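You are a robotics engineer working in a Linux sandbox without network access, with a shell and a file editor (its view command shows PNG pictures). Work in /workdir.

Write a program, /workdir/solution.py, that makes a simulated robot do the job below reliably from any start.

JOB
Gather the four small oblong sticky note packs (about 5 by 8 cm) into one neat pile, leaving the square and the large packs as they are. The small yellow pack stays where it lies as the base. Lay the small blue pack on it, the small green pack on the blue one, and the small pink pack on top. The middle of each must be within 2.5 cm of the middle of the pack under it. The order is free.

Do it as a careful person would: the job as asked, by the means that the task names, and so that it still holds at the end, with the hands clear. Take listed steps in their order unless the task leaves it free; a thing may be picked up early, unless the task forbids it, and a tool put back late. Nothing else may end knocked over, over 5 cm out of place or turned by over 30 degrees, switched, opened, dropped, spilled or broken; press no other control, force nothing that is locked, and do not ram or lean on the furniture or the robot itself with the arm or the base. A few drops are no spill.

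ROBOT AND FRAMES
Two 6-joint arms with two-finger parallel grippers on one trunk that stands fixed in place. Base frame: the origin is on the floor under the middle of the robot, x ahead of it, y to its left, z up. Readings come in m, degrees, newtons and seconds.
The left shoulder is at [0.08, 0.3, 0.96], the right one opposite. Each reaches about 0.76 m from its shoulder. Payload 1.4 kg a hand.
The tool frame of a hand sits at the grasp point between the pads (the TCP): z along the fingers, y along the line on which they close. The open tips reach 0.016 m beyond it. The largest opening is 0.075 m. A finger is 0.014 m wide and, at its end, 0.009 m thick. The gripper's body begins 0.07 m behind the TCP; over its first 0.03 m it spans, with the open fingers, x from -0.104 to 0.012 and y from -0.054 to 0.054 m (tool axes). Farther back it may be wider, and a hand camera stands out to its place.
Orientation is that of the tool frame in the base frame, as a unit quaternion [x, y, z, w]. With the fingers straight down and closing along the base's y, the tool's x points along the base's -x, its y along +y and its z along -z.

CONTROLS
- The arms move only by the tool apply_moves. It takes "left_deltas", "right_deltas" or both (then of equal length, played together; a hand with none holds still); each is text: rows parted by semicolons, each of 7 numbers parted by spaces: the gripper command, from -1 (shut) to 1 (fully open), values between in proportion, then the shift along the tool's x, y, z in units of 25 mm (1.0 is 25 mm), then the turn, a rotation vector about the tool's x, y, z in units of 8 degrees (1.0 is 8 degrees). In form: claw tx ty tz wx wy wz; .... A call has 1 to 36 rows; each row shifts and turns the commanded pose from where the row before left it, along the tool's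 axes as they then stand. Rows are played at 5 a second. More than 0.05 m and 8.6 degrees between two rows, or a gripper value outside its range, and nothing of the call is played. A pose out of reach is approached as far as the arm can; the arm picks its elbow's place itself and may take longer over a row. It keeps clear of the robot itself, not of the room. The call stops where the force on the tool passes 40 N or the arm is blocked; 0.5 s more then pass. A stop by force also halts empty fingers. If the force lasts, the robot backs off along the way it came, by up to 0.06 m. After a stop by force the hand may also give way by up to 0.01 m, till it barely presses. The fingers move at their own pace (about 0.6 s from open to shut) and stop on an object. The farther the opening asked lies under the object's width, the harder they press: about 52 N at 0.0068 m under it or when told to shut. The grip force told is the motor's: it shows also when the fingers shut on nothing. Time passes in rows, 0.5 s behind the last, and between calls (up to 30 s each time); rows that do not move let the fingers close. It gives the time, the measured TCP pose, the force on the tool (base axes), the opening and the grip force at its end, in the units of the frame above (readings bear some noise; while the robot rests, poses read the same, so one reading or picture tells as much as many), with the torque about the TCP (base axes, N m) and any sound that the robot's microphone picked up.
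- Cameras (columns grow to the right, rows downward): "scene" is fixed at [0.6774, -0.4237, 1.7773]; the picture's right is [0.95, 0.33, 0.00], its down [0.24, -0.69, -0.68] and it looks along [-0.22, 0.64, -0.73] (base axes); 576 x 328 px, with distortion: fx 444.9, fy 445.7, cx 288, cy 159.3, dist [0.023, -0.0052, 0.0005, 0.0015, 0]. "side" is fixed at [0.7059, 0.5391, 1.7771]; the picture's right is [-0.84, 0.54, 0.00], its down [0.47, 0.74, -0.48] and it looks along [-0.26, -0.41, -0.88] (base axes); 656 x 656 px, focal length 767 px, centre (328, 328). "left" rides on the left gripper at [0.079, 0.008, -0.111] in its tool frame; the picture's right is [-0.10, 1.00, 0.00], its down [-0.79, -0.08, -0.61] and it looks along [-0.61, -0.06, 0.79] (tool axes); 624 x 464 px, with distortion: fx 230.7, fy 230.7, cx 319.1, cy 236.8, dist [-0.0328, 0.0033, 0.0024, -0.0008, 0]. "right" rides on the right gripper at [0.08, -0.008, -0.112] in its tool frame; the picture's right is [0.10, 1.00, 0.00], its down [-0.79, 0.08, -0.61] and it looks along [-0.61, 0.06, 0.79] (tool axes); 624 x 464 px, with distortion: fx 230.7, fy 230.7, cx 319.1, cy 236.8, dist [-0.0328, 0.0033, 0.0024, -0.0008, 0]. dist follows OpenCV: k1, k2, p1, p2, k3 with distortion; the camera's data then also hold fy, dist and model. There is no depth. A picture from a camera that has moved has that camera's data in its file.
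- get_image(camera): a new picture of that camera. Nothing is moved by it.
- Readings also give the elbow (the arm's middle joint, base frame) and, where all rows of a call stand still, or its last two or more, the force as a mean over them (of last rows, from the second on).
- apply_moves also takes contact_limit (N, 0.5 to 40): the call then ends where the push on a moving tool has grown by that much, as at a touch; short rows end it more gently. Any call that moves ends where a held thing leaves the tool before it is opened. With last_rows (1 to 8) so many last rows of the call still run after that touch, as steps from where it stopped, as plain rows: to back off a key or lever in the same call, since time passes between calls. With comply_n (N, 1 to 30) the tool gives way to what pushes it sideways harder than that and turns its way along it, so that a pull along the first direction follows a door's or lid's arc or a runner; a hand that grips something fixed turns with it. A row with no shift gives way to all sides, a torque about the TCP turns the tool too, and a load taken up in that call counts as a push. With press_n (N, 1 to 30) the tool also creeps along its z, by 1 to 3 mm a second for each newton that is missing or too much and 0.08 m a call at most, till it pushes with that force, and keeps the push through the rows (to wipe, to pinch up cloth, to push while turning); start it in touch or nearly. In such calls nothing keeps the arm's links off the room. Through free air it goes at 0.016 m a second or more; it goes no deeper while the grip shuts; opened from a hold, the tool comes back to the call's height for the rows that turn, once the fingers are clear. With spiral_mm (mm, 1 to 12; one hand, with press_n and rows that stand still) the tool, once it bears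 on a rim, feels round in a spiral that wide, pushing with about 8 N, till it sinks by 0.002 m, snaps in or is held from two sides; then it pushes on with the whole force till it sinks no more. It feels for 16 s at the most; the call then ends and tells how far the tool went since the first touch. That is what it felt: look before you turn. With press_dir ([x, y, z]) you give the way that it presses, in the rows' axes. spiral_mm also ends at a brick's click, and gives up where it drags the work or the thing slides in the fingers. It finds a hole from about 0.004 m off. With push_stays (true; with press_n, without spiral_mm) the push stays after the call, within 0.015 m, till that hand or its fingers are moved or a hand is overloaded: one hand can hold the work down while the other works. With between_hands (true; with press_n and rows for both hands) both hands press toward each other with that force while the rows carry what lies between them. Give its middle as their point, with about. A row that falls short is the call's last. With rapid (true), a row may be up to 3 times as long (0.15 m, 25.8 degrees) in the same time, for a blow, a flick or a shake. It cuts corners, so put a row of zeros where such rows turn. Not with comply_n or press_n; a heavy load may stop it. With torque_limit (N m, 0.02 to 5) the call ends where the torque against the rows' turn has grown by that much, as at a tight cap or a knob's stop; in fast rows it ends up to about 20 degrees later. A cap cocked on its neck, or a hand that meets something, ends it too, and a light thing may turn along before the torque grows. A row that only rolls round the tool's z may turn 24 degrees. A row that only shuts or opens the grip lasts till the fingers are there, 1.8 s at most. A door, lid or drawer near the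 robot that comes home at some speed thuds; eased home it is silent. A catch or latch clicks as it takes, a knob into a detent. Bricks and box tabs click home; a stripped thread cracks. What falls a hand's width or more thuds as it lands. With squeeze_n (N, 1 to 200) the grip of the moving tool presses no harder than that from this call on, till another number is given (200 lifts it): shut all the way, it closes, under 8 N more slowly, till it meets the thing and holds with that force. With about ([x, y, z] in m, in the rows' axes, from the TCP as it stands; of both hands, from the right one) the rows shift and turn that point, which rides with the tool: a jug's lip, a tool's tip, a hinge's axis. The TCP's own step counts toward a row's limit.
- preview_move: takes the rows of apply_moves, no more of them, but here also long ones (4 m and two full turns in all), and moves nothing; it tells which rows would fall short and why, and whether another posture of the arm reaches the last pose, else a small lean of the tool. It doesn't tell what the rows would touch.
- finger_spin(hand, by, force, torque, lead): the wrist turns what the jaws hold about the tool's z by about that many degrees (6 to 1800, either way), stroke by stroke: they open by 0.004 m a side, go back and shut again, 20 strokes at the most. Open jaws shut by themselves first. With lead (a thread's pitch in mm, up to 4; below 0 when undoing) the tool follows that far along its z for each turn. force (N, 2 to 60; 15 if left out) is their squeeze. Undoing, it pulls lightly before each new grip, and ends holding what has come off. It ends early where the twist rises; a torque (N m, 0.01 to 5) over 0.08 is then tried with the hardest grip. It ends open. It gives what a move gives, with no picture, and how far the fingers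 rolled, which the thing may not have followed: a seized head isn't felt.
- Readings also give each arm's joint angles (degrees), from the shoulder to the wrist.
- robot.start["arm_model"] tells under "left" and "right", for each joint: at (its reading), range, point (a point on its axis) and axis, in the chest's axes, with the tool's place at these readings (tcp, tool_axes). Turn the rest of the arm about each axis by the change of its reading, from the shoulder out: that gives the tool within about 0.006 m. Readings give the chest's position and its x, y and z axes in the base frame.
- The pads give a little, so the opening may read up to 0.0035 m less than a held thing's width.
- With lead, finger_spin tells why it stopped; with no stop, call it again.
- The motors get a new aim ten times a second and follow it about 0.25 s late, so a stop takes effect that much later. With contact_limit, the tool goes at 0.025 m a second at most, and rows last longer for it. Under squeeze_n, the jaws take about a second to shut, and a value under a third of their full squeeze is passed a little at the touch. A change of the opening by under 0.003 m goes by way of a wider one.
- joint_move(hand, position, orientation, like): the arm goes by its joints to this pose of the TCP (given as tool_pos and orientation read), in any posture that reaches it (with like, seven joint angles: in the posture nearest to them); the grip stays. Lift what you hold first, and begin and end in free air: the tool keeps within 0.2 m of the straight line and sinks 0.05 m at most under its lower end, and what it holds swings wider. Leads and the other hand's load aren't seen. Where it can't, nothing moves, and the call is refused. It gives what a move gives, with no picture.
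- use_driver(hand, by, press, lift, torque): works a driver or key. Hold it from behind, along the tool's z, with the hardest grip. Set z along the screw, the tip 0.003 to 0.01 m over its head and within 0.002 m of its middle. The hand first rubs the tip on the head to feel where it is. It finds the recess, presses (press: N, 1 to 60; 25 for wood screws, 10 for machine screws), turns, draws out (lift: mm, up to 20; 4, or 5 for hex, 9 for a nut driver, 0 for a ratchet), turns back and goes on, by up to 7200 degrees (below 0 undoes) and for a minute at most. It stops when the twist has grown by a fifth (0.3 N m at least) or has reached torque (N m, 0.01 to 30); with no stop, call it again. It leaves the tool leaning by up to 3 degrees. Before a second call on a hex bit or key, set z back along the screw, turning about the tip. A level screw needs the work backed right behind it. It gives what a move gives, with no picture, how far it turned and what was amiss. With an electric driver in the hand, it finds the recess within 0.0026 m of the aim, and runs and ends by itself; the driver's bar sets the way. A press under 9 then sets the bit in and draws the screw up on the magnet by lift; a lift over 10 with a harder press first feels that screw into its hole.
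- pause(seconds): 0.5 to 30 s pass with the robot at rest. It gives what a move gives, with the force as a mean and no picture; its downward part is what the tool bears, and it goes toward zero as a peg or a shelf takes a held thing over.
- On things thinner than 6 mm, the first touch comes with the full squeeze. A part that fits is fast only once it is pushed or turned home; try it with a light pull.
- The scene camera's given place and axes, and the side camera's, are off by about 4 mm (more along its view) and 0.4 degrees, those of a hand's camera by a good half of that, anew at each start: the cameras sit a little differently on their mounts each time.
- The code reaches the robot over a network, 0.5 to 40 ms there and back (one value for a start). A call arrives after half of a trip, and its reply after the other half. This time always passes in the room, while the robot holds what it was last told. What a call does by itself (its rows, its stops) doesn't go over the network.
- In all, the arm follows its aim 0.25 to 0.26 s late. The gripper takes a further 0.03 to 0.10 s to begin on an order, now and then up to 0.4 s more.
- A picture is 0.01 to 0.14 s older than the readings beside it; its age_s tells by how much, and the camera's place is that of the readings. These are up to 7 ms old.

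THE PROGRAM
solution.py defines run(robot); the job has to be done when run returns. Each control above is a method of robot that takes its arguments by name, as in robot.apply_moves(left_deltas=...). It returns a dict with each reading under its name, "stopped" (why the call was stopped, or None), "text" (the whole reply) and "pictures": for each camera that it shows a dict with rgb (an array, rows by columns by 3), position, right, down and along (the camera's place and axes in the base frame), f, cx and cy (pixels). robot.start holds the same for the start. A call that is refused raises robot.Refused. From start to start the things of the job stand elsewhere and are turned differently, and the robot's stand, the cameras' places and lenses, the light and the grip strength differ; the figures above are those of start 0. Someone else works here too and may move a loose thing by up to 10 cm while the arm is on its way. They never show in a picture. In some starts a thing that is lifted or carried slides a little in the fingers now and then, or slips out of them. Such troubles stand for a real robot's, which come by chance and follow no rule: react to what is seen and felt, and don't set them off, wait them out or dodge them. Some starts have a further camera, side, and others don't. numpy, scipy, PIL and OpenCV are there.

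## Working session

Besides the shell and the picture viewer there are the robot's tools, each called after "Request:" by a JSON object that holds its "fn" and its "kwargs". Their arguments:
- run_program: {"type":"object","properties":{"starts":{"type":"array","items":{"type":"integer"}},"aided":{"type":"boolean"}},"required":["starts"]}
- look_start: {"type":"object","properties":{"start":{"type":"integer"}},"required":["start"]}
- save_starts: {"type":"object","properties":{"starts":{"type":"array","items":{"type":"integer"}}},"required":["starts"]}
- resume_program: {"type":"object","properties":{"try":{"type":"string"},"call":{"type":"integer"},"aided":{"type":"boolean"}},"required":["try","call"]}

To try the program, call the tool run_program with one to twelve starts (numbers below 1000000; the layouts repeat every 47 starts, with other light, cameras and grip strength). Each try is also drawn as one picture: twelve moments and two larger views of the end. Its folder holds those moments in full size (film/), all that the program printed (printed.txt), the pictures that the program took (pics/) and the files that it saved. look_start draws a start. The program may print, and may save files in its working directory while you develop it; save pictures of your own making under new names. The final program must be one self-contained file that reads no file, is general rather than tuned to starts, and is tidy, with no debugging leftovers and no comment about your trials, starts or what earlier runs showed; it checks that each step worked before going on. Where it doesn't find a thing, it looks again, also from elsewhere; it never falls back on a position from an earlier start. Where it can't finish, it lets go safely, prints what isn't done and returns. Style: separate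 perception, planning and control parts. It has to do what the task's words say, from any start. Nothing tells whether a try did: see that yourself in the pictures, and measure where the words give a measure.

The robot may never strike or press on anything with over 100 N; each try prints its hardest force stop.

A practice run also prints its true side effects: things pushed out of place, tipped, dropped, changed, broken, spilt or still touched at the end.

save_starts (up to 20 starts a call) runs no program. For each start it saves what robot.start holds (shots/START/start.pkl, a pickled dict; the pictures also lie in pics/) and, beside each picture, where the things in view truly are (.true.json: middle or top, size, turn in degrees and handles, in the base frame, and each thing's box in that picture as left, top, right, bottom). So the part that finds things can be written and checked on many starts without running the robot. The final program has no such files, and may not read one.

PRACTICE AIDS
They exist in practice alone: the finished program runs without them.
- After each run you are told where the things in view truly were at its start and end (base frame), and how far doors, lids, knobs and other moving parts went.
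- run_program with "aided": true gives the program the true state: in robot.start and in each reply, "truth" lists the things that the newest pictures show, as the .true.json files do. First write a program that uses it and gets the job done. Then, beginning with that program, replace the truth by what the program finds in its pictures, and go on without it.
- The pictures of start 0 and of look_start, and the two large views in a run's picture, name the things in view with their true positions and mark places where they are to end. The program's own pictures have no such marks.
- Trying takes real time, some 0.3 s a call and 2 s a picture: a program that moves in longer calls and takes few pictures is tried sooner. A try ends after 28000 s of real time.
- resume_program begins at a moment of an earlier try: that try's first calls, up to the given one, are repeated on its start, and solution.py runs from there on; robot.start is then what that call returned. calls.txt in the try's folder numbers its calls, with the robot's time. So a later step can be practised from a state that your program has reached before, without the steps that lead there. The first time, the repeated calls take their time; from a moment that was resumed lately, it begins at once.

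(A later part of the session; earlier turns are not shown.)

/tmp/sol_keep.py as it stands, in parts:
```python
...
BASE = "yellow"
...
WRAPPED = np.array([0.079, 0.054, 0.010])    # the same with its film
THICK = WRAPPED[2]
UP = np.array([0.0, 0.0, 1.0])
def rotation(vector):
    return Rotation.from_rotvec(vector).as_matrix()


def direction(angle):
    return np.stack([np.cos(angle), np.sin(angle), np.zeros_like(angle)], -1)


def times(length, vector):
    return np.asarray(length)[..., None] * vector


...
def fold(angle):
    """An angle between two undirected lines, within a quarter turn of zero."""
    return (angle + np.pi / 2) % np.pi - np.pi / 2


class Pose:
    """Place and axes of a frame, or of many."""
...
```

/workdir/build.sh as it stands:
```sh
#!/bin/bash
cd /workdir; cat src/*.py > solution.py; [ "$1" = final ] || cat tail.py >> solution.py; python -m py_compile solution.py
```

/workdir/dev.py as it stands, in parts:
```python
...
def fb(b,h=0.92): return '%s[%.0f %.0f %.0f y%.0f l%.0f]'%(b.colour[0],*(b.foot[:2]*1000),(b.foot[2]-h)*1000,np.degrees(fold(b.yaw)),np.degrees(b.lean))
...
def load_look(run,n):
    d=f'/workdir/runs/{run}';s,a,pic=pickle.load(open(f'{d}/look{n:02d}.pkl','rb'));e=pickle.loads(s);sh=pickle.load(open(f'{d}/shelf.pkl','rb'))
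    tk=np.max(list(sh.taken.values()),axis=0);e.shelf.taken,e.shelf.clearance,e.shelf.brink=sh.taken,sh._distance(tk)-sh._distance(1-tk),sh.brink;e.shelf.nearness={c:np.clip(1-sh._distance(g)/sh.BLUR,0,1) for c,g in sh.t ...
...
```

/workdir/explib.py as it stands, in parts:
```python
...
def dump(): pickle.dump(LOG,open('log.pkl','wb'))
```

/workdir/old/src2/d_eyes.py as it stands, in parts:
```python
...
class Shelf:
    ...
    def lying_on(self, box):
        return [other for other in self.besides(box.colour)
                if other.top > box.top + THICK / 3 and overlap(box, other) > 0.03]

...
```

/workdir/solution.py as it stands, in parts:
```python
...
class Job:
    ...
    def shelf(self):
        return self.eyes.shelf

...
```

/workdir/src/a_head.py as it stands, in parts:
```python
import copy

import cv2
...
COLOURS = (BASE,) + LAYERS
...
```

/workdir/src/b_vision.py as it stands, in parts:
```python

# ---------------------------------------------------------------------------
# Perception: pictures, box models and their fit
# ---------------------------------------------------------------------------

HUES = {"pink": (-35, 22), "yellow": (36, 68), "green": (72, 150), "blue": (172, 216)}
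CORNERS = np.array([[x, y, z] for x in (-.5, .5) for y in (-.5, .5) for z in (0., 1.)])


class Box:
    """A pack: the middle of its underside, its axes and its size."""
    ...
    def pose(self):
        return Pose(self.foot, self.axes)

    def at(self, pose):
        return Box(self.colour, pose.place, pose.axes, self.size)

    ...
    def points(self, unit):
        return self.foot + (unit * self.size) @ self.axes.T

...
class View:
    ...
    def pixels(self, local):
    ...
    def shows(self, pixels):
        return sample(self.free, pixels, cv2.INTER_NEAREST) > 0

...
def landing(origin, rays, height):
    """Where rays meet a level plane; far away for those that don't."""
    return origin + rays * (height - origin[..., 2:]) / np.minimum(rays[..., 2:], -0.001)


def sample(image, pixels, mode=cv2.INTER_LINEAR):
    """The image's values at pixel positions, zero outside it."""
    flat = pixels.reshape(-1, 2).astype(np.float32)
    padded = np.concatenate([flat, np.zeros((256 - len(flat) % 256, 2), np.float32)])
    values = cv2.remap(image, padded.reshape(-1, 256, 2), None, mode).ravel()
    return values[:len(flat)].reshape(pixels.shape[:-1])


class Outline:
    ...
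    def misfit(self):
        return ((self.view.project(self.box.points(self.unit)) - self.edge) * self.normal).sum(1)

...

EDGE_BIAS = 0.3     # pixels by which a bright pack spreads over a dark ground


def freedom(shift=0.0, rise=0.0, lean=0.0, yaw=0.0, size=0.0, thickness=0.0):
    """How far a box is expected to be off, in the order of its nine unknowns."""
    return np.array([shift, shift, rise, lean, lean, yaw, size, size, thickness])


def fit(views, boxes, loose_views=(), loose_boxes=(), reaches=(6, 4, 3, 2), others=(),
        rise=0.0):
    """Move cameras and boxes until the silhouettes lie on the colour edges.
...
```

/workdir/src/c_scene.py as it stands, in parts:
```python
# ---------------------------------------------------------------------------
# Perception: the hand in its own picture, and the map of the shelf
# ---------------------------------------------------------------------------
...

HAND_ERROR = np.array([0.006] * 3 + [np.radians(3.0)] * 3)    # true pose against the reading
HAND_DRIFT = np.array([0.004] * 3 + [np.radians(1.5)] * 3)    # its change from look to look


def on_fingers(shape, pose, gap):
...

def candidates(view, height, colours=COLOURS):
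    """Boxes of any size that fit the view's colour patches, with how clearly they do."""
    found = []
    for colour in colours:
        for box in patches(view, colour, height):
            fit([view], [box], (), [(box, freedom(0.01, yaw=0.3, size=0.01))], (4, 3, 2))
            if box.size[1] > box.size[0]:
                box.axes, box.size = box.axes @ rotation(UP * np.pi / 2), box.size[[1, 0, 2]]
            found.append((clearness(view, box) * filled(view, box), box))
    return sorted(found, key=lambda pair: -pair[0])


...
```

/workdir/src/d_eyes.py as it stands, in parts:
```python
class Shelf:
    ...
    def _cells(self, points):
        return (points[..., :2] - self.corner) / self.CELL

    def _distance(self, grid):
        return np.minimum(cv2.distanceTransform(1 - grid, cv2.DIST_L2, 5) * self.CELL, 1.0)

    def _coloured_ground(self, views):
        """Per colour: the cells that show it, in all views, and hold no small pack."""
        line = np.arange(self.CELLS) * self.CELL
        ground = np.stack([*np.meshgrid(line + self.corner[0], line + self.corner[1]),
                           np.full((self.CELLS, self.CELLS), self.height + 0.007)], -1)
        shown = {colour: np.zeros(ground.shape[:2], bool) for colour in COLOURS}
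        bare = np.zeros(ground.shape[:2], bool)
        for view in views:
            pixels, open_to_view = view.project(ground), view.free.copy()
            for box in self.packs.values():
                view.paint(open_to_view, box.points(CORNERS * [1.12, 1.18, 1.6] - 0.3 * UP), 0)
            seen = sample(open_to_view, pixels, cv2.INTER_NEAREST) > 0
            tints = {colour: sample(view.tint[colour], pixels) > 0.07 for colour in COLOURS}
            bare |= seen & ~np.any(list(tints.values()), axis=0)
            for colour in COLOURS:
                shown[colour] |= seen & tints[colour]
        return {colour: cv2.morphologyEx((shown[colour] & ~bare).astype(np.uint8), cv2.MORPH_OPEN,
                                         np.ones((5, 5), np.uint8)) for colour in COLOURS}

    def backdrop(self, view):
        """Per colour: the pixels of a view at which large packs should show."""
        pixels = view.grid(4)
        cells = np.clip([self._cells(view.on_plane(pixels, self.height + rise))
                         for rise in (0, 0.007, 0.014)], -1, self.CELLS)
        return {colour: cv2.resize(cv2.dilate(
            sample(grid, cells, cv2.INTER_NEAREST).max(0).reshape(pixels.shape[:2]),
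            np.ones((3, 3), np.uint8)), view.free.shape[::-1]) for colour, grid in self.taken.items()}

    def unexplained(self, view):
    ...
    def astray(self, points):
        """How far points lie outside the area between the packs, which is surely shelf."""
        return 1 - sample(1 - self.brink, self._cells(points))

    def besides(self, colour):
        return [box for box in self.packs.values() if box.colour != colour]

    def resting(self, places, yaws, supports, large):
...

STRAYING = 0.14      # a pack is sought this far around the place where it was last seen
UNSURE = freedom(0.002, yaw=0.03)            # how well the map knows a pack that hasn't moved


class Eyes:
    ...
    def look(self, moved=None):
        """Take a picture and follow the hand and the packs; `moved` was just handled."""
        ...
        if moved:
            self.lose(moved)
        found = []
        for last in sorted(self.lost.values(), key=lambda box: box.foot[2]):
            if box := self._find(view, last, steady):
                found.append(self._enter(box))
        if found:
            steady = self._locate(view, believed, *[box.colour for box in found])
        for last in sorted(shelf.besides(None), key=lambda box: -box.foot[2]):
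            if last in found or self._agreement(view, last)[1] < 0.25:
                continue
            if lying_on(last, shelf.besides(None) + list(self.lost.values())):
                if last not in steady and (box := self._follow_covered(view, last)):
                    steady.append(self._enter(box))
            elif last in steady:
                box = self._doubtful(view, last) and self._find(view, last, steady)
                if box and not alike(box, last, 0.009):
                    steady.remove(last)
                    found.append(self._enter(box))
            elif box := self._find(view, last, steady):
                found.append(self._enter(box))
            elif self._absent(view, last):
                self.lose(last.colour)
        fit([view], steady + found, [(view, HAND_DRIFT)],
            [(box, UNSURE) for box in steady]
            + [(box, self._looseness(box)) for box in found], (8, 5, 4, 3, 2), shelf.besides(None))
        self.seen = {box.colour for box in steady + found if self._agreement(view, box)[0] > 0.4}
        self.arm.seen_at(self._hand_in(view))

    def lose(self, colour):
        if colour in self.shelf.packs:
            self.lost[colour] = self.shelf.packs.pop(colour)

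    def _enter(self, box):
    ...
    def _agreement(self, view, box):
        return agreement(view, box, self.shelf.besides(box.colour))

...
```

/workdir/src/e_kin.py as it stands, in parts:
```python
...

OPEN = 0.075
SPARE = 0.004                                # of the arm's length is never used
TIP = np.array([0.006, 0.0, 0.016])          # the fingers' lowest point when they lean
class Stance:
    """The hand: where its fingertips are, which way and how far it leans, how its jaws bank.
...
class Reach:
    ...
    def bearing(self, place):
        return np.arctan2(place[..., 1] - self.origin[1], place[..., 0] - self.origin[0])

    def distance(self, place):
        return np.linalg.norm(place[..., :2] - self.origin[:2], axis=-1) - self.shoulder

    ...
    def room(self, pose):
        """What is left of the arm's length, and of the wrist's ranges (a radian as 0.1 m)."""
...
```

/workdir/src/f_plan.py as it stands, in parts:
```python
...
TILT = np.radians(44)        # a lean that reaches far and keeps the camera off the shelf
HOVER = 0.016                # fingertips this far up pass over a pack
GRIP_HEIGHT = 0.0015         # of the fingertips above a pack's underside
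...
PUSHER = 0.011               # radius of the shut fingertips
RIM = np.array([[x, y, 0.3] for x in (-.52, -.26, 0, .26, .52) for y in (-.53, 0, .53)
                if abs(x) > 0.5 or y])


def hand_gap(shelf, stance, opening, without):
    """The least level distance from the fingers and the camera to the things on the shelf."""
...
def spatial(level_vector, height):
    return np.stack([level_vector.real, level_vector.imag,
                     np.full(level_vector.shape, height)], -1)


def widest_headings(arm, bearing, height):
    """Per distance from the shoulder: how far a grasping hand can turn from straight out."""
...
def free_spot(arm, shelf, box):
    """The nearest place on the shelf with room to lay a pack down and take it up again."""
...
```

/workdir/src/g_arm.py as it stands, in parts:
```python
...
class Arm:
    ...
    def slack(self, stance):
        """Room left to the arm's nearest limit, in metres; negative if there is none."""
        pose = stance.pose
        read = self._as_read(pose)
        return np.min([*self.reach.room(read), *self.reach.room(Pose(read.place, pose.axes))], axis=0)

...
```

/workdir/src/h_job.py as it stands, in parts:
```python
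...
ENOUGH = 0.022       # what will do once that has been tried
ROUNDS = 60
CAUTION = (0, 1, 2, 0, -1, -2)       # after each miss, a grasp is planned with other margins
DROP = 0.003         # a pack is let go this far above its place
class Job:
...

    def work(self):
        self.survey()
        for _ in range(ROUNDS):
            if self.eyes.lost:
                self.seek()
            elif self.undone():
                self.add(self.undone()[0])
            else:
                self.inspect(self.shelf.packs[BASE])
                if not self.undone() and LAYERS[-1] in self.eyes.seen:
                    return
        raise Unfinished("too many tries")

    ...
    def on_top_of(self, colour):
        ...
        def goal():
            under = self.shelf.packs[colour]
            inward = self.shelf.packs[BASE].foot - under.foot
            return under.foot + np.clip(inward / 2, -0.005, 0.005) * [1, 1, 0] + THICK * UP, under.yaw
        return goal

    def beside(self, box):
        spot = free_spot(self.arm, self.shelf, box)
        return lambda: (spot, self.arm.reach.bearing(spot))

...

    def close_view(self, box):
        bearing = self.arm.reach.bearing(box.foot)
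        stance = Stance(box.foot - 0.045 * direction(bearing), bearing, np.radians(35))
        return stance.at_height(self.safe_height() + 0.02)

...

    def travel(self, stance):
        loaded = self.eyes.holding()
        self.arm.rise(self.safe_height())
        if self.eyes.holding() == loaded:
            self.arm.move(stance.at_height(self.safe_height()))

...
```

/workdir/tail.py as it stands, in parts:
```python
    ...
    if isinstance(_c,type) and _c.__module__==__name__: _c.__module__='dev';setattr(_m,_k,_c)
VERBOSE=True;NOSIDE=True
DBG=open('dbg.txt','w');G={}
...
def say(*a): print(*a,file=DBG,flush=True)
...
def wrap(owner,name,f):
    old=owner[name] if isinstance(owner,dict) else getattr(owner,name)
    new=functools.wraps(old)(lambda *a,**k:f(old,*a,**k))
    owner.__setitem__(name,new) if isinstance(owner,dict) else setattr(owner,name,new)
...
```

```bash
cd /workdir && cp -r src old/src7 && python - <<'EOF'
import re
def sub(path, old, new, count=1):
    s=open(path).read()
    assert s.count(old)>=1, (path, old)
    assert count!=1 or s.count(old)==1, (path, old, s.count(old))
    open(path,'w').write(s.replace(old,new))

sub('src/a_head.py','import copy\n','''"""Pile the four small sticky note packs: blue, green and pink on the yellow one.

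Perception  Packs are boxes whose silhouettes are fitted to colour edges. The fixed cameras
            give their rough places; the hand's camera then makes a map of the shelf. Each later
            picture places the hand in that map, as the joints' readings are too coarse.
Planning    A pack is taken across its width with a leaning hand. One that can't be taken as
            it lies is first nudged along the shelf.
Control     One arm looks, does the next thing that the pile needs, and looks again, so a pack
            that slips or has been moved is found and handled anew.

Lengths are in metres and angles in radians.
"""
import copy
''')
# constants to the heads of their sections
sub('src/b_vision.py','''EDGE_BIAS = 0.3     # pixels by which a bright pack spreads over a dark ground


''','')
sub('src/b_vision.py','''for z in (0., 1.)])
''','''for z in (0., 1.)])
EDGE_BIAS = 0.3      # pixels by which a bright pack spreads over a dark ground
''')
sub('src/c_scene.py','''
HAND_ERROR = np.array([0.006] * 3 + [np.radians(3.0)] * 3)    # true pose against the reading
HAND_DRIFT = np.array([0.004] * 3 + [np.radians(1.5)] * 3)    # its change from look to look
''','')
sub('src/c_scene.py','# Perception: the hand in its own picture, and the map of the shelf','# Perception: the hand in its own picture, and the map of the shelf')
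sub('src/c_scene.py','def candidates(view, height, colours=COLOURS):','def candidates(view, height):')
sub('src/c_scene.py','    for colour in colours:\n','    for colour in COLOURS:\n')
sub('src/d_eyes.py','''STRAYING = 0.14      # a pack is sought this far around the place where it was last seen
UNSURE = freedom(0.002, yaw=0.03)            # how well the map knows a pack that hasn't moved
''','''# ---------------------------------------------------------------------------
# Perception: following the hand and the packs from picture to picture
# ---------------------------------------------------------------------------

HAND_ERROR = np.array([0.006] * 3 + [np.radians(3.0)] * 3)    # true pose against the reading
HAND_DRIFT = np.array([0.004] * 3 + [np.radians(1.5)] * 3)    # its change from look to look
MAP_ERROR = freedom(0.002, yaw=0.03)         # how well the map knows a pack that hasn't moved
STRAYING = 0.14      # a pack is sought this far around the place where it was last seen
''')
sub('src/d_eyes.py','(box, UNSURE)','(box, MAP_ERROR)')
EOF
./build.sh final; awk 'length>100{print FILENAME": "FNR": "length": "$0}' src/*.py; python -m pyflakes solution.py 2>&1 | head; grep -n "^class\|^def\|^# [A-Z]" solution.py | head -100; head -5 src/b_vision.py src/c_scene.py src/d_eyes.py src/e_kin.py | cat -A | cut -c1-60
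```

```text
src/b_vision.py: 231: 102:         return (np.abs(self.misfit()) < np.maximum(1.5, 0.0012 * self.view.focal[0] / distance)).sum()
src/d_eyes.py: 55: 102:             np.ones((3, 3), np.uint8)), view.free.shape[::-1]) for colour, grid in self.taken.items()}
src/d_eyes.py: 64: 101:             summed = np.cumsum(area * view.shows(pixels) * (sample(view.tint[colour], pixels) > 0.1))
src/d_eyes.py: 73: 103:                 near = [sample(self.nearness[colour], self._cells(landing(*sights, self.height + rise))
src/d_eyes.py: 332: 101:                 best, found = merit, box if min(share, like) > 0.45 and share + like > 1.25 else None
src/f_plan.py: 119: 101:                                 np.abs(around.imag) * 2 / WRAPPED[1]) * random.uniform(1, 1.3, tries)
src/f_plan.py: 141: 101:         middle, yaw = slide(middle, yaw, start + way * step * count + aside, way, gyration, friction)
src/g_arm.py: 65: 102:         return np.min([*self.reach.room(read), *self.reach.room(Pose(read.place, pose.axes))], axis=0)
src/h_job.py: 77: 102:             return under.foot + np.clip(inward / 2, -0.005, 0.005) * [1, 1, 0] + THICK * UP, under.yaw
python3.13: No module named pyflakes
29:def rotation(vector):
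33:def direction(angle):
37:def times(length, vector):
41:def combinations(*choices):
46:def fold(angle):
51:class Pose:
68:class Unfinished(Exception):
73:# Perception: pictures, box models and their fit
81:class Box:
132:class View:
222:def landing(origin, rays, height):
227:def sample(image, pixels, mode=cv2.INTER_LINEAR):
235:class Outline:
304:def freedom(shift=0.0, rise=0.0, lean=0.0, yaw=0.0, size=0.0, thickness=0.0):
309:def fit(views, boxes, loose_views=(), loose_boxes=(), reaches=(6, 4, 3, 2), others=(),
352:def _slopes(outline, slot):
368:def patches(view, colour, height):
393:def alike(first, second, tolerance):
399:def clearness(view, box):
409:def filled(view, box):
417:def agreement(view, box, others=()):
423:def likeness(view, box, others=()):
443:class Probes:
473:def evolve(score, spread, tries, seeds=()):
485:def align(view, boxes, spread, probes, tries, others=(), penalty=None):
504:def search(view, box, poses, spread, covers=(), seeds=(), tries=1200):
518:# Perception: the hand in its own picture, and the map of the shelf
521:# Two edges of a finger in tool axes, with y counted outward from its pad.
528:def on_fingers(shape, pose, gap):
533:def mount_error(shots):
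561:def candidates(view, height):
573:def smallness(box, scale=1.0, spread=0.005):
578:def shelf_height(views, guess):
591:def overlap(first, second):
598:def lying_on(box, others):
603:def sort_out(views, height):
619:class Shelf:
739:# Perception: following the hand and the packs from picture to picture
748:class Eyes:
985:# Planning: what the arm can reach
993:class Stance:
1043:class Reach:
1104:# Planning: grasps, placings and pushes
1116:def hand_gap(shelf, stance, opening, without):
1128:def plan_place(arm, held, foot, yaw):
1147:def held_as(box, stance):
1154:def plan_grasp(arm, shelf, box, foot, yaw, caution):
1182:def slide(middle, yaw, pusher, way, gyration, friction):
1198:def spatial(level_vector, height):
1203:def widest_headings(arm, bearing, height):
1213:def plan_push(arm, shelf, box, random, tries=1500, step=0.003, steps=26):
1263:def free_spot(arm, shelf, box):
1273:def over_shelf(arm, shelf, stance):
1279:def lookouts(arm, places, height, spread=1.0):
1290:# Control: moving one arm
1298:class Arm:
1455:# Control: the job
1465:class Job:
1723:def run(robot):
==> src/b_vision.py <==$
$
# ----------------------------------------------------------
# Perception: pictures, box models and their fit$
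# ----------------------------------------------------------
$
$
==> src/c_scene.py <==$
$
# ----------------------------------------------------------
# Perception: the hand in its own picture, and the map of th
# ----------------------------------------------------------
$
$
==> src/d_eyes.py <==$
$
$
class Shelf:$
    """The map: the shelf's height, the small packs, and the
$
$
==> src/e_kin.py <==$
$
# ----------------------------------------------------------
# Planning: what the arm can reach$
# ----------------------------------------------------------
$
```

```bash
cd /workdir && python - <<'EOF'
def sub(path, old, new):
    s=open(path).read()
    assert s.count(old)==1, (path, old, s.count(old))
    open(path,'w').write(s.replace(old,new))
A,B,C,D,E,F,G,H=['src/%s.py'%n for n in 'a_head b_vision c_scene d_eyes e_kin f_plan g_arm h_job'.split()]

sub(A,'''def direction(angle):
''','''def direction(angle):
    """Level unit vectors at angles from the base's x."""
''')
sub(A,'''def times(length, vector):
''','''def times(length, vector):
    """Lengths times vectors, one by one."""
''')
sub(B,'''        return (np.abs(self.misfit()) < np.maximum(1.5, 0.0012 * self.view.focal[0] / distance)).sum()
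''','''        allowed = np.maximum(1.5, 0.0012 * self.view.focal[0] / distance)
        return (np.abs(self.misfit()) < allowed).sum()
''')
sub(C,'''def lying_on(box, others):
''','''def lying_on(box, others):
    """Those of the other packs that cover part of a pack."""
''')
sub(D,'''        return {colour: cv2.resize(cv2.dilate(
            sample(grid, cells, cv2.INTER_NEAREST).max(0).reshape(pixels.shape[:2]),
            np.ones((3, 3), np.uint8)), view.free.shape[::-1]) for colour, grid in self.taken.items()}
''','''        masks = {}
        for colour, grid in self.taken.items():
            coarse = sample(grid, cells, cv2.INTER_NEAREST).max(0).reshape(pixels.shape[:2])
            masks[colour] = cv2.resize(cv2.dilate(coarse, np.ones((3, 3), np.uint8)),
                                       view.free.shape[::-1])
        return masks
''')
sub(D,'''            summed = np.cumsum(area * view.shows(pixels) * (sample(view.tint[colour], pixels) > 0.1))
''','''            shown = view.shows(pixels) & (sample(view.tint[colour], pixels) > 0.1)
            summed = np.cumsum(area * shown)
''')
sub(D,'''                near = [sample(self.nearness[colour], self._cells(landing(*sights, self.height + rise))
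                               .clip(-1, self.CELLS)) for rise in (0.005, 0.015)]
''','''                hits = [landing(*sights, self.height + rise) for rise in (0.005, 0.015)]
                near = [sample(self.nearness[colour], self._cells(hit).clip(-1, self.CELLS))
                        for hit in hits]
''')
sub(D,'''                best, found = merit, box if min(share, like) > 0.45 and share + like > 1.25 else None
''','''                convincing = min(share, like) > 0.45 and share + like > 1.25
                best, found = merit, box if convincing else None
''')
sub(D,'''    def besides(self, colour):
        return''','''    def besides(self, colour):
        """The small packs without the one of this colour; all of them for None."""
        return''')
# split look()
old=open(D).read()
i=old.index('        for last in sorted(shelf.besides(None), key=lambda box: -box.foot[2]):')
j=old.index('        fit([view], steady + found, [(view, HAND_DRIFT)],')
body=old[i:j]
new=old[:i]+'        self._review(view, steady, found)\n'+old[j:]
body=body.replace('shelf.besides','self.shelf.besides')
new=new.replace('''    def lose(self, colour):
''','''    def _review(self, view, steady, found):
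        """Check each pack in view against the map, and sort it into `steady` or `found`."""
'''+body+'''
    def lose(self, colour):
        """Take a pack off the map until it is found again."""
''')
open(D,'w').write(new)

sub(F,'''def spatial(level_vector, height):
''','''def spatial(level_vector, height):
    """Points at a height, from level places given as complex numbers."""
''')
old=open(F).read()
i=old.index('def plan_push(')
j=old.index('def free_spot(')
new=old[:i]+'''def random_strokes(box, random, count):
    """Starting places just off a pack's rim, and directions that lead into it."""
    around = random.uniform(-0.9, 0.9, (count, 2)) * WRAPPED[:2] @ [1, 1j]
    share = np.maximum(np.abs(around.real) * 2 / WRAPPED[0], np.abs(around.imag) * 2 / WRAPPED[1])
    around *= 1.01 / share * random.uniform(1, 1.3, count)
    touch = nearest_on_pack(around)
    outward = (around - touch) / np.abs(around - touch)
    slant = random.uniform(-0.9, 0.9, count)
    way = -outward * np.exp(1j * slant)
    start = touch + outward * PUSHER - way * 0.007 / np.cos(slant)
    axis = np.exp(1j * box.yaw)
    return complex(*box.foot[:2]) + start * axis, way * axis


def plan_push(arm, shelf, box, random, tries=1500, step=0.003, steps=26):
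    """A push along the shelf that makes a pack easier to grasp, or None.

    Random strokes are played through, each with four guesses at friction and aim.
    Returns the first and last stance of the best, and the pack as it should then lie.
    """
    colour, height = box.colour, shelf.height
    origin, rim = complex(*box.foot[:2]), RIM * box.size[:2] @ [1, 1j]
    start, way = random_strokes(box, random, tries)
    gyration = np.array([0.040, 0.034, 0.048, 0.040])[:, None]
    friction = np.array([0.55, 0.75, 0.35, 0.55])[:, None]
    aside = 1j * way * np.array([0, 0.004, 0.004, -0.004])[:, None]
    middle, yaw = np.full((4, tries), origin), np.full((4, tries), box.yaw)

    def gap_at(points, middle, yaw):
        """The least gap to other things of points that move with the pack."""
        places = np.asarray(middle)[..., None] + points * np.exp(1j * np.asarray(yaw))[..., None]
        return shelf.gap(spatial(places, height), colour).min(-1)

    distances, widest = widest_headings(arm, arm.reach.bearing(box.foot), height)
    tightest = min(0.006, gap_at(rim, origin, box.yaw) - 0.001)
    farthest = max(0.010, shelf.astray(box.foot) + 0.002)
    above = spatial(start, height + HOVER)
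    heading = arm.reach.bearing(above)
    tilt = np.where(arm.slack(Stance(above, heading, TILT)) < 0.004, np.radians(49), TILT)
    alive = arm.slack(Stance(above, heading, tilt)) > 0.002
    least, best = np.inf, None
    for count in range(steps):
        pusher = start + way * step * count
        stances = Stance(spatial(pusher, height), heading, tilt)
        middle, yaw = slide(middle, yaw, pusher + aside, way, gyration, friction)
        middles, gap = spatial(middle, height), gap_at(rim, middle, yaw)
        alive &= ((gap > tightest) & (shelf.astray(middles) < farthest)).all(0)
        alive &= (hand_gap(shelf, stances, 0, colour) > 0.004) & (arm.slack(stances) > 0.002)
        skew = (np.abs(fold(yaw - arm.reach.bearing(middles)))
                - np.interp(arm.reach.distance(middles), distances, widest))
        beside = gap_at(np.array([0.040j, -0.040j]), middle, yaw)
        awkward = (np.maximum(skew - 0.1, 0) + 30 * np.maximum(0.018 - beside, 0)
                   + 20 * np.maximum(0.012 - gap, 0))
        cost = awkward.mean(0) + 2 * step * count + 0.3 * (tilt - TILT)
        cost[~alive | (np.abs(middle[0] - origin) < 0.005)] = np.inf
        index = cost.argmin()
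        if cost[index] < least:
            first = Stance(spatial(start[index], height + GRIP_HEIGHT), heading[index], tilt[index])
            after = box.at(Pose(middles[0, index], rotation(UP * yaw[0, index])))
            least, best = cost[index], (first, stances[index], after)
    return best


'''+old[j:]
open(F,'w').write(new)
sub(F,'''RIM = np.array([[x, y, 0.3] for x in (-.52, -.26, 0, .26, .52) for y in (-.53, 0, .53)
                if abs(x) > 0.5 or y])
''','''RIM = np.array([[x, y] for x in (-.52, -.26, 0, .26, .52) for y in (-.53, 0, .53)
                if abs(x) > 0.5 or y])       # points around a pack, in units of its size
''')
sub(F,'''def slide(middle, yaw, pusher, way, gyration, friction):
    """One step of packs that yield to a round pusher; level vectors are complex numbers."""
    axis = np.exp(1j * yaw)
    local, way = (pusher - middle) / axis, way / axis
    touch = (np.clip(local.real, -WRAPPED[0] / 2, WRAPPED[0] / 2)
             + 1j * np.clip(local.imag, -WRAPPED[1] / 2, WRAPPED[1] / 2))
''','''def nearest_on_pack(local):
    """A pack's points nearest to places in its own axes; level vectors are complex numbers."""
    return (np.clip(local.real, -WRAPPED[0] / 2, WRAPPED[0] / 2)
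            + 1j * np.clip(local.imag, -WRAPPED[1] / 2, WRAPPED[1] / 2))


def slide(middle, yaw, pusher, way, gyration, friction):
    """Middle and yaw of packs after they have yielded to one step of a round pusher."""
    axis = np.exp(1j * yaw)
    local, way = (pusher - middle) / axis, way / axis
    touch = nearest_on_pack(local)
''')
sub(G,'''        return np.min([*self.reach.room(read), *self.reach.room(Pose(read.place, pose.axes))], axis=0)
''','''        untwisted = Pose(read.place, pose.axes)
        return np.min([*self.reach.room(read), *self.reach.room(untwisted)], axis=0)
''')
sub(H,'''            inward = self.shelf.packs[BASE].foot - under.foot
            return under.foot + np.clip(inward / 2, -0.005, 0.005) * [1, 1, 0] + THICK * UP, under.yaw
''','''            inward = np.clip((self.shelf.packs[BASE].foot - under.foot) / 2, -0.005, 0.005)
            return under.foot + [*inward[:2], THICK], under.yaw
''')
sub(H,'''    def beside(self, box):
''','''    def beside(self, box):
        """A goal on the bare shelf, for a pack that is in the way."""
''')
sub(H,'''    def close_view(self, box):
''','''    def close_view(self, box):
        """A stance from which the hand's camera sees one pack from near by."""
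''')
sub(H,'''    def travel(self, stance):
''','''    def travel(self, stance):
        """Go to above a stance, unless the load slips out while it is lifted."""
''')
sub(H,'''    def work(self):
''','''    def work(self):
        """Returns once a last look has shown the whole pile as it should be."""
''')
sub(H,'ROUNDS = 60\n','ROUNDS = 60          # steps before the job is given up\n')
sub(E,'OPEN = 0.075\n','OPEN = 0.075                                 # the jaws\' widest opening\n')
EOF
./build.sh final; awk 'length>100{print FILENAME": "FNR": "length": "$0}' src/*.py; sed -n '/    def look(self/,/def _enter/p' src/d_eyes.py; cat dev.py; ls; ls runs | tail -12
```

```text
    def look(self, moved=None):
        """Take a picture and follow the hand and the packs; `moved` was just handled."""
        view, shelf = self.hand_view(), self.shelf
        view.backdrop = shelf.backdrop(view)
        if self.holding():
            self._follow_held(view)
        believed = Pose(view.place, view.axes)
        steady = self._locate(view, believed, moved)
        if moved:
            self.lose(moved)
        found = []
        for last in sorted(self.lost.values(), key=lambda box: box.foot[2]):
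            if box := self._find(view, last, steady):
                found.append(self._enter(box))
        if found:
            steady = self._locate(view, believed, *[box.colour for box in found])
        self._review(view, steady, found)
        fit([view], steady + found, [(view, HAND_DRIFT)],
            [(box, MAP_ERROR) for box in steady]
            + [(box, self._looseness(box)) for box in found], (8, 5, 4, 3, 2), shelf.besides(None))
        self.seen = {box.colour for box in steady + found if self._agreement(view, box)[0] > 0.4}
        self.arm.seen_at(self._hand_in(view))

    def _review(self, view, steady, found):
        """Check each pack in view against the map, and sort it into `steady` or `found`."""
        for last in sorted(self.shelf.besides(None), key=lambda box: -box.foot[2]):
            if last in found or self._agreement(view, last)[1] < 0.25:
                continue
            if lying_on(last, self.shelf.besides(None) + list(self.lost.values())):
                if last not in steady and (box := self._follow_covered(view, last)):
                    steady.append(self._enter(box))
            elif last in steady:
                box = self._doubtful(view, last) and self._find(view, last, steady)
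                if box and not alike(box, last, 0.009):
                    steady.remove(last)
                    found.append(self._enter(box))
            elif box := self._find(view, last, steady):
                found.append(self._enter(box))
            elif self._absent(view, last):
                self.lose(last.colour)

    def lose(self, colour):
        """Take a pack off the map until it is found again."""
        if colour in self.shelf.packs:
            self.lost[colour] = self.shelf.packs.pop(colour)

    def _enter(self, box):
import glob,pickle,json,sys,time
sys.path.insert(0,'/workdir')
exec(''.join(open(f).read() for f in sorted(glob.glob('/workdir/src/*.py'))))
Arm.settle=lambda self:None
NAMES={(0.079,0.054):'blue',(0.079,0.061):'yellow',(0.084,0.054):'green',(0.079,0.059):'pink'}
def smalls(things): return {NAMES[tuple(t['size'][:2])]:t for t in things if t['name'].startswith('small sticky') and tuple(t['size'][:2]) in NAMES}
def truth(i): return smalls(json.load(open(f'/workdir/shots/{i}/pics/000_scene.true.json'))['things'])
def start(i): return pickle.load(open(f'/workdir/shots/{i}/start.pkl','rb'))
def draw(view,boxes,s=2,labels=None,gamma=0.8):
    im=cv2.resize((np.clip(view.rgb,0,1)**gamma*255).astype(np.uint8)[...,::-1],None,fx=s,fy=s,interpolation=cv2.INTER_CUBIC).copy()
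    fr=cv2.resize(view.free,None,fx=s,fy=s,interpolation=cv2.INTER_NEAREST)
    cv2.drawContours(im,cv2.findContours(fr,cv2.RETR_LIST,cv2.CHAIN_APPROX_NONE)[0],-1,(255,128,0),1)
    for k,b in enumerate(boxes):
        if ((b.points(CORNERS)-view.place)@view.axes[:,2]).min()<0.01: continue
        px=(view.project(b.points(CORNERS))+0.5)*s-0.5
        cv2.polylines(im,[np.int32(cv2.convexHull(px.astype(np.float32))*8)],True,(0,0,255),1,cv2.LINE_AA,3)
        if labels: cv2.putText(im,labels[k],tuple(int(v) for v in px.mean(0)-[20,0]),0,0.4,(255,0,255),1)
    return im
def log(run): return pickle.load(open(f'/workdir/runs/{run}/log.pkl','rb'))
def looks(run):
    L=log(run);side=L[0]['side'];out=[]
    for a,b in zip(L,L[1:]):
        if b['tag']=='pic' and side in b['pictures']:
            out.append((np.array(a[side+'_tool_pos']),Rotation.from_quat(a[side+'_orientation']).as_matrix(),a[side+'_finger_gap'],b['pictures'][side],a))
    return L[0],side,out
np.set_printoptions(suppress=True,precision=1,linewidth=200)
def fb(b,h=0.92): return '%s[%.0f %.0f %.0f y%.0f l%.0f]'%(b.colour[0],*(b.foot[:2]*1000),(b.foot[2]-h)*1000,np.degrees(fold(b.yaw)),np.degrees(b.lean))
def ft(r): return ' '.join('%s[%.0f %.0f %.0f y%.0f l%.0f]'%(c[0],t['centre'][0]*1000,t['centre'][1]*1000,t['centre'][2]*1000-925,np.degrees(fold(np.radians(t['yaw']))),t['tilt']) for c,t in smalls(r.get('truth',[])).items())
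class Fake:
    def __init__(self,pic): self.pic=pic
    def get_image(self,**k): return self.pic
def load_look(run,n):
    d=f'/workdir/runs/{run}';s,a,pic=pickle.load(open(f'{d}/look{n:02d}.pkl','rb'));e=pickle.loads(s);sh=pickle.load(open(f'{d}/shelf.pkl','rb'))
    tk=np.max(list(sh.taken.values()),axis=0);e.shelf.taken,e.shelf.clearance,e.shelf.brink=sh.taken,sh._distance(tk)-sh._distance(1-tk),sh.brink;e.shelf.nearness={c:np.clip(1-sh._distance(g)/sh.BLUR,0,1) for c,g in sh.taken.items()};e.robot=Fake(pic);return e,a,pic
def state(e):
    h=e.shelf.height;s=e.arm.stance
    return 'tip %s '%((s.tip-UP*h)*1000).round()+' '.join(fb(b,h)+('' if c in e.seen else '?') for c,b in e.shelf.packs.items())+(' LOST %s'%list(e.lost) if e.lost else '')+(' held '+fb(e.held.at(e.arm.pose.then(e.held.pose)),h) if e.held is not None else '')
def shown(e,s=2):
    v=e.hand_view();B=list(e.shelf.packs.values())+([e.held.at(e.arm.pose.then(e.held.pose))] if e.held is not None else [])
    return draw(v,B,s)[::-1,::-1]
__pycache__
al.py
build.sh
colstat.py
dev.py
ev.py
exp.py
explib.py
fd.py
fx.py
kin.py
lag.py
lk.pkl
lk.py
lst.py
m.png
m1.png
m2.png
m_scene.png
m_side.png
mont.py
mp.py
old
pics
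q.py
reach.py
refs
rl.py
rough.py
runs
shots
sim.py
sm.py
solution.py
src
st.py
start0
sv.py
t1.py
t2.py
t3.py
t4.py
t5.py
t6.py
t7.py
tail.py
tb.py
tc.npy
tc.py
tf.py
tg.py
tips.py
x.pkl
030_start60
030_start74
032_start12
032_start121
032_start169
032_start201
032_start205
032_start215
032_start22
032_start26
032_start74
032_start9
```

```bash
cd /workdir && cat > cmp.py <<'EOF'
from dev import *
import dev
sys.modules['dev']=dev
old=open('old/src7/f_plan.py').read()
ns=dict(vars(dev));exec(old,ns)
for run,n,c in (('032_start205',4,'green'),('032_start205',7,'green'),('032_start205',14,'pink'),('032_start22',1,'blue')):
    e,a,pic=load_look(run,n);b=e.shelf.packs[c]
    for f in (ns['plan_push'],plan_push):
        s,t,aft=f(e.arm,e.shelf,b,np.random.default_rng(1))
        print(s.tip*1000,t.tip*1000,np.degrees([s.heading,s.tilt]),fb(aft))
EOF
OMP_NUM_THREADS=1 python cmp.py; cat sm.py
```

```text
[570.7 -33.3 924.7] [559.3  40.8 923.2] [-33.1  44. ] g[602 68 3 y34 l0]
[570.7 -33.3 924.7] [559.3  40.8 923.2] [-33.1  44. ] g[602 68 3 y34 l0]
[609.2  19.1 924.7] [591.9  35.7 923.2] [-27.1  44. ] g[596 80 3 y25 l0]
[609.2  19.1 924.7] [591.9  35.7 923.2] [-27.1  44. ] g[596 80 3 y25 l0]
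[573.9 412.4 924.7] [553.8 372.1 923.2] [12.4 44. ] p[582 330 3 y-63 l0]
[573.9 412.4 924.7] [553.8 372.1 923.2] [12.4 44. ] p[582 330 3 y-63 l0]
[612.1 139.9 927.3] [576.7 147.  925.8] [-16.2  44. ] b[565 195 6 y54 l0]
[612.1 139.9 927.3] [576.7 147.  925.8] [-16.2  44. ] b[565 195 6 y54 l0]
# summary of runs with a prefix: sm.py 014
import sys,glob,re,numpy as np
P=r'([bygp])\[(-?\d+) (-?\d+) (-?\d+) y(-?\d+) l(\d+)\]'
for d in sorted(sum((glob.glob(f'/workdir/runs/{a}_*') for a in sys.argv[1:]),[]),key=lambda d:int(d.split('start')[1])):
    L=open(d+'/dbg.txt').read().split('\n');seq='';T={};T0=None;cur=None
    for l in L:
        m=re.match(r'== (\w+) ?(\w?)',l)
        if m:
            seq+=' '+{'survey':'S','seek':'SEEK','inspect':'i','push':'PUSH','pick':'k','place':'pl','leave':'L'}.get(m[1],m[1])+(m[2] if m[1] in('pick','push') else '')
            if m[1] in('pick','push'): nxt=m[2]
        if l.startswith(('     set_opening','     sweep')): cur=nxt
        if l.startswith('    chart'): seq+='c'
        if 'STOPPED' in l: seq+=' SLIP' if 'left the tool' in l else ' STOP'
        if 'SHORT' in l: seq+=' SHORT'
        if 'BIGMOVED' in l: seq+=' BIG'
        if 'LOST' in l: seq+='?'
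        if l.startswith(('start','       true')):
            N={m[0]:np.array(m[1:],float) for m in re.findall(P,l)}
            for c,v in N.items():
                if c in T and c!=cur and np.hypot(*(v-T[c])[:2])>5: seq+=' <%s%.0f>'%(c,np.hypot(*(v-T[c])[:2]))
            T.update(N);T0=T0 or dict(T)
    lag=[float(re.search(r'aim-read \[(.*?)\]',l)[1].split()[2]) for l in L if 'aim-read' in l]
    res=' '.join('%.0f/%.0f'%(np.hypot(*(T[b]-T[a])[:2]),(T[b]-T[a])[2]) for a,b in ('yb','bg','gp'))+' y%.0f'%np.hypot(*(T['y']-T0['y'])[:2]) if len(T)==4 and 'y' in T0 else ''
    print(d.split('/')[-1],'S' if 'side' in L[0] else '-','lag %.0f..%.0f'%(min(lag,default=0),max(lag,default=0)),'|',res,'|',seq)
```

```bash
cd /workdir && cat >> tail.py <<'EOF'
FAKE=True
def fake_small(job,colour,rnd):
    sh=job.shelf;b=sh.packs[colour];best=None
    for _ in range(3000):
        d=rnd.uniform(0.06,0.10)*direction(np.array(rnd.uniform(0,7)))
        n=b.at(Pose(b.foot+d,rotation(UP*rnd.uniform(-.5,.5))@b.axes))
        pts=n.points(np.array([[x,y,0.3] for x in (-.5,0,.5) for y in (-.5,0,.5)]))
        sc=min(sh.gap(pts,colour).min(),0.01)-0.2*max(sh.astray(n.foot)-0.03,0)-max(job.arm.reach.distance(n.foot)-0.6,0)+0.02*np.linalg.norm(d)
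        if best is None or sc>best[0]: best=(sc,n)
    say('== FAKE'+colour[0],fb(b),'->',fb(best[1]));sh.packs[colour]=best[1]
def fake_big(job,rnd):
    sh=job.shelf;comps=[]
    for c,g in sh.taken.items():
        n,lab,st,cen=cv2.connectedComponentsWithStats(g)
        for k in range(1,n):
            if st[k,4]>900: comps.append((np.linalg.norm(cen[k]-sh._cells(sh.packs['blue'].foot)),c,lab==k))
    _,c,m=min(comps,key=lambda t:t[0]);sh.taken[c][m]=0
    occ=np.max(list(sh.taken.values()),axis=0).copy()
    for b in sh.packs.values(): cv2.fillConvexPoly(occ,cv2.convexHull(sh._cells(b.points(CORNERS*1.1)).astype(np.int32)),1)
    opts=[]
    for _ in range(200):
        d=np.round(rnd.uniform(30,50)*direction(np.array(rnd.uniform(0,7)))[:2]).astype(int);m2=np.roll(m,d,(0,1));opts.append(((m2&(occ>0)).sum(),d,m2))
    _,d,m2=min(opts,key=lambda t:t[0]);sh.taken[c][m2]=1
    sh.nearness={c:np.clip(1-sh._distance(g)/sh.BLUR,0,1) for c,g in sh.taken.items()}
    tk=np.max(list(sh.taken.values()),axis=0);sh.clearance=sh._distance(tk)-sh._distance(1-tk)
    say('== FAKEbig',c,d*2);pickle.dump(sh,open('shelf.pkl','wb'))
def add(old,self,colour):
    if FAKE:
        rnd=G.setdefault('rnd',np.random.default_rng(int(self.robot.start['pictures']['scene']['rgb'].sum())))
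        todo=G.setdefault('todo',[str(rnd.choice(['blue','green','pink'])),str(rnd.choice(['yellow','big']))])
        if 'big' in todo: todo.remove('big');fake_big(self,rnd)
        if colour in todo: todo.remove(colour);fake_small(self,colour,rnd)
    return old(self,colour)
wrap(Job,'add',add)
def place(old,self,goal):
    if FAKE and 'yellow' in G['todo']: G['todo'].remove('yellow');fake_small(self,'yellow',G['rnd'])
    return old(self,goal)
wrap(Job,'place',place)
EOF
sed -i 's/NOSIDE=True/NOSIDE=False/' tail.py; ./build.sh
```

```text
(no output)
```

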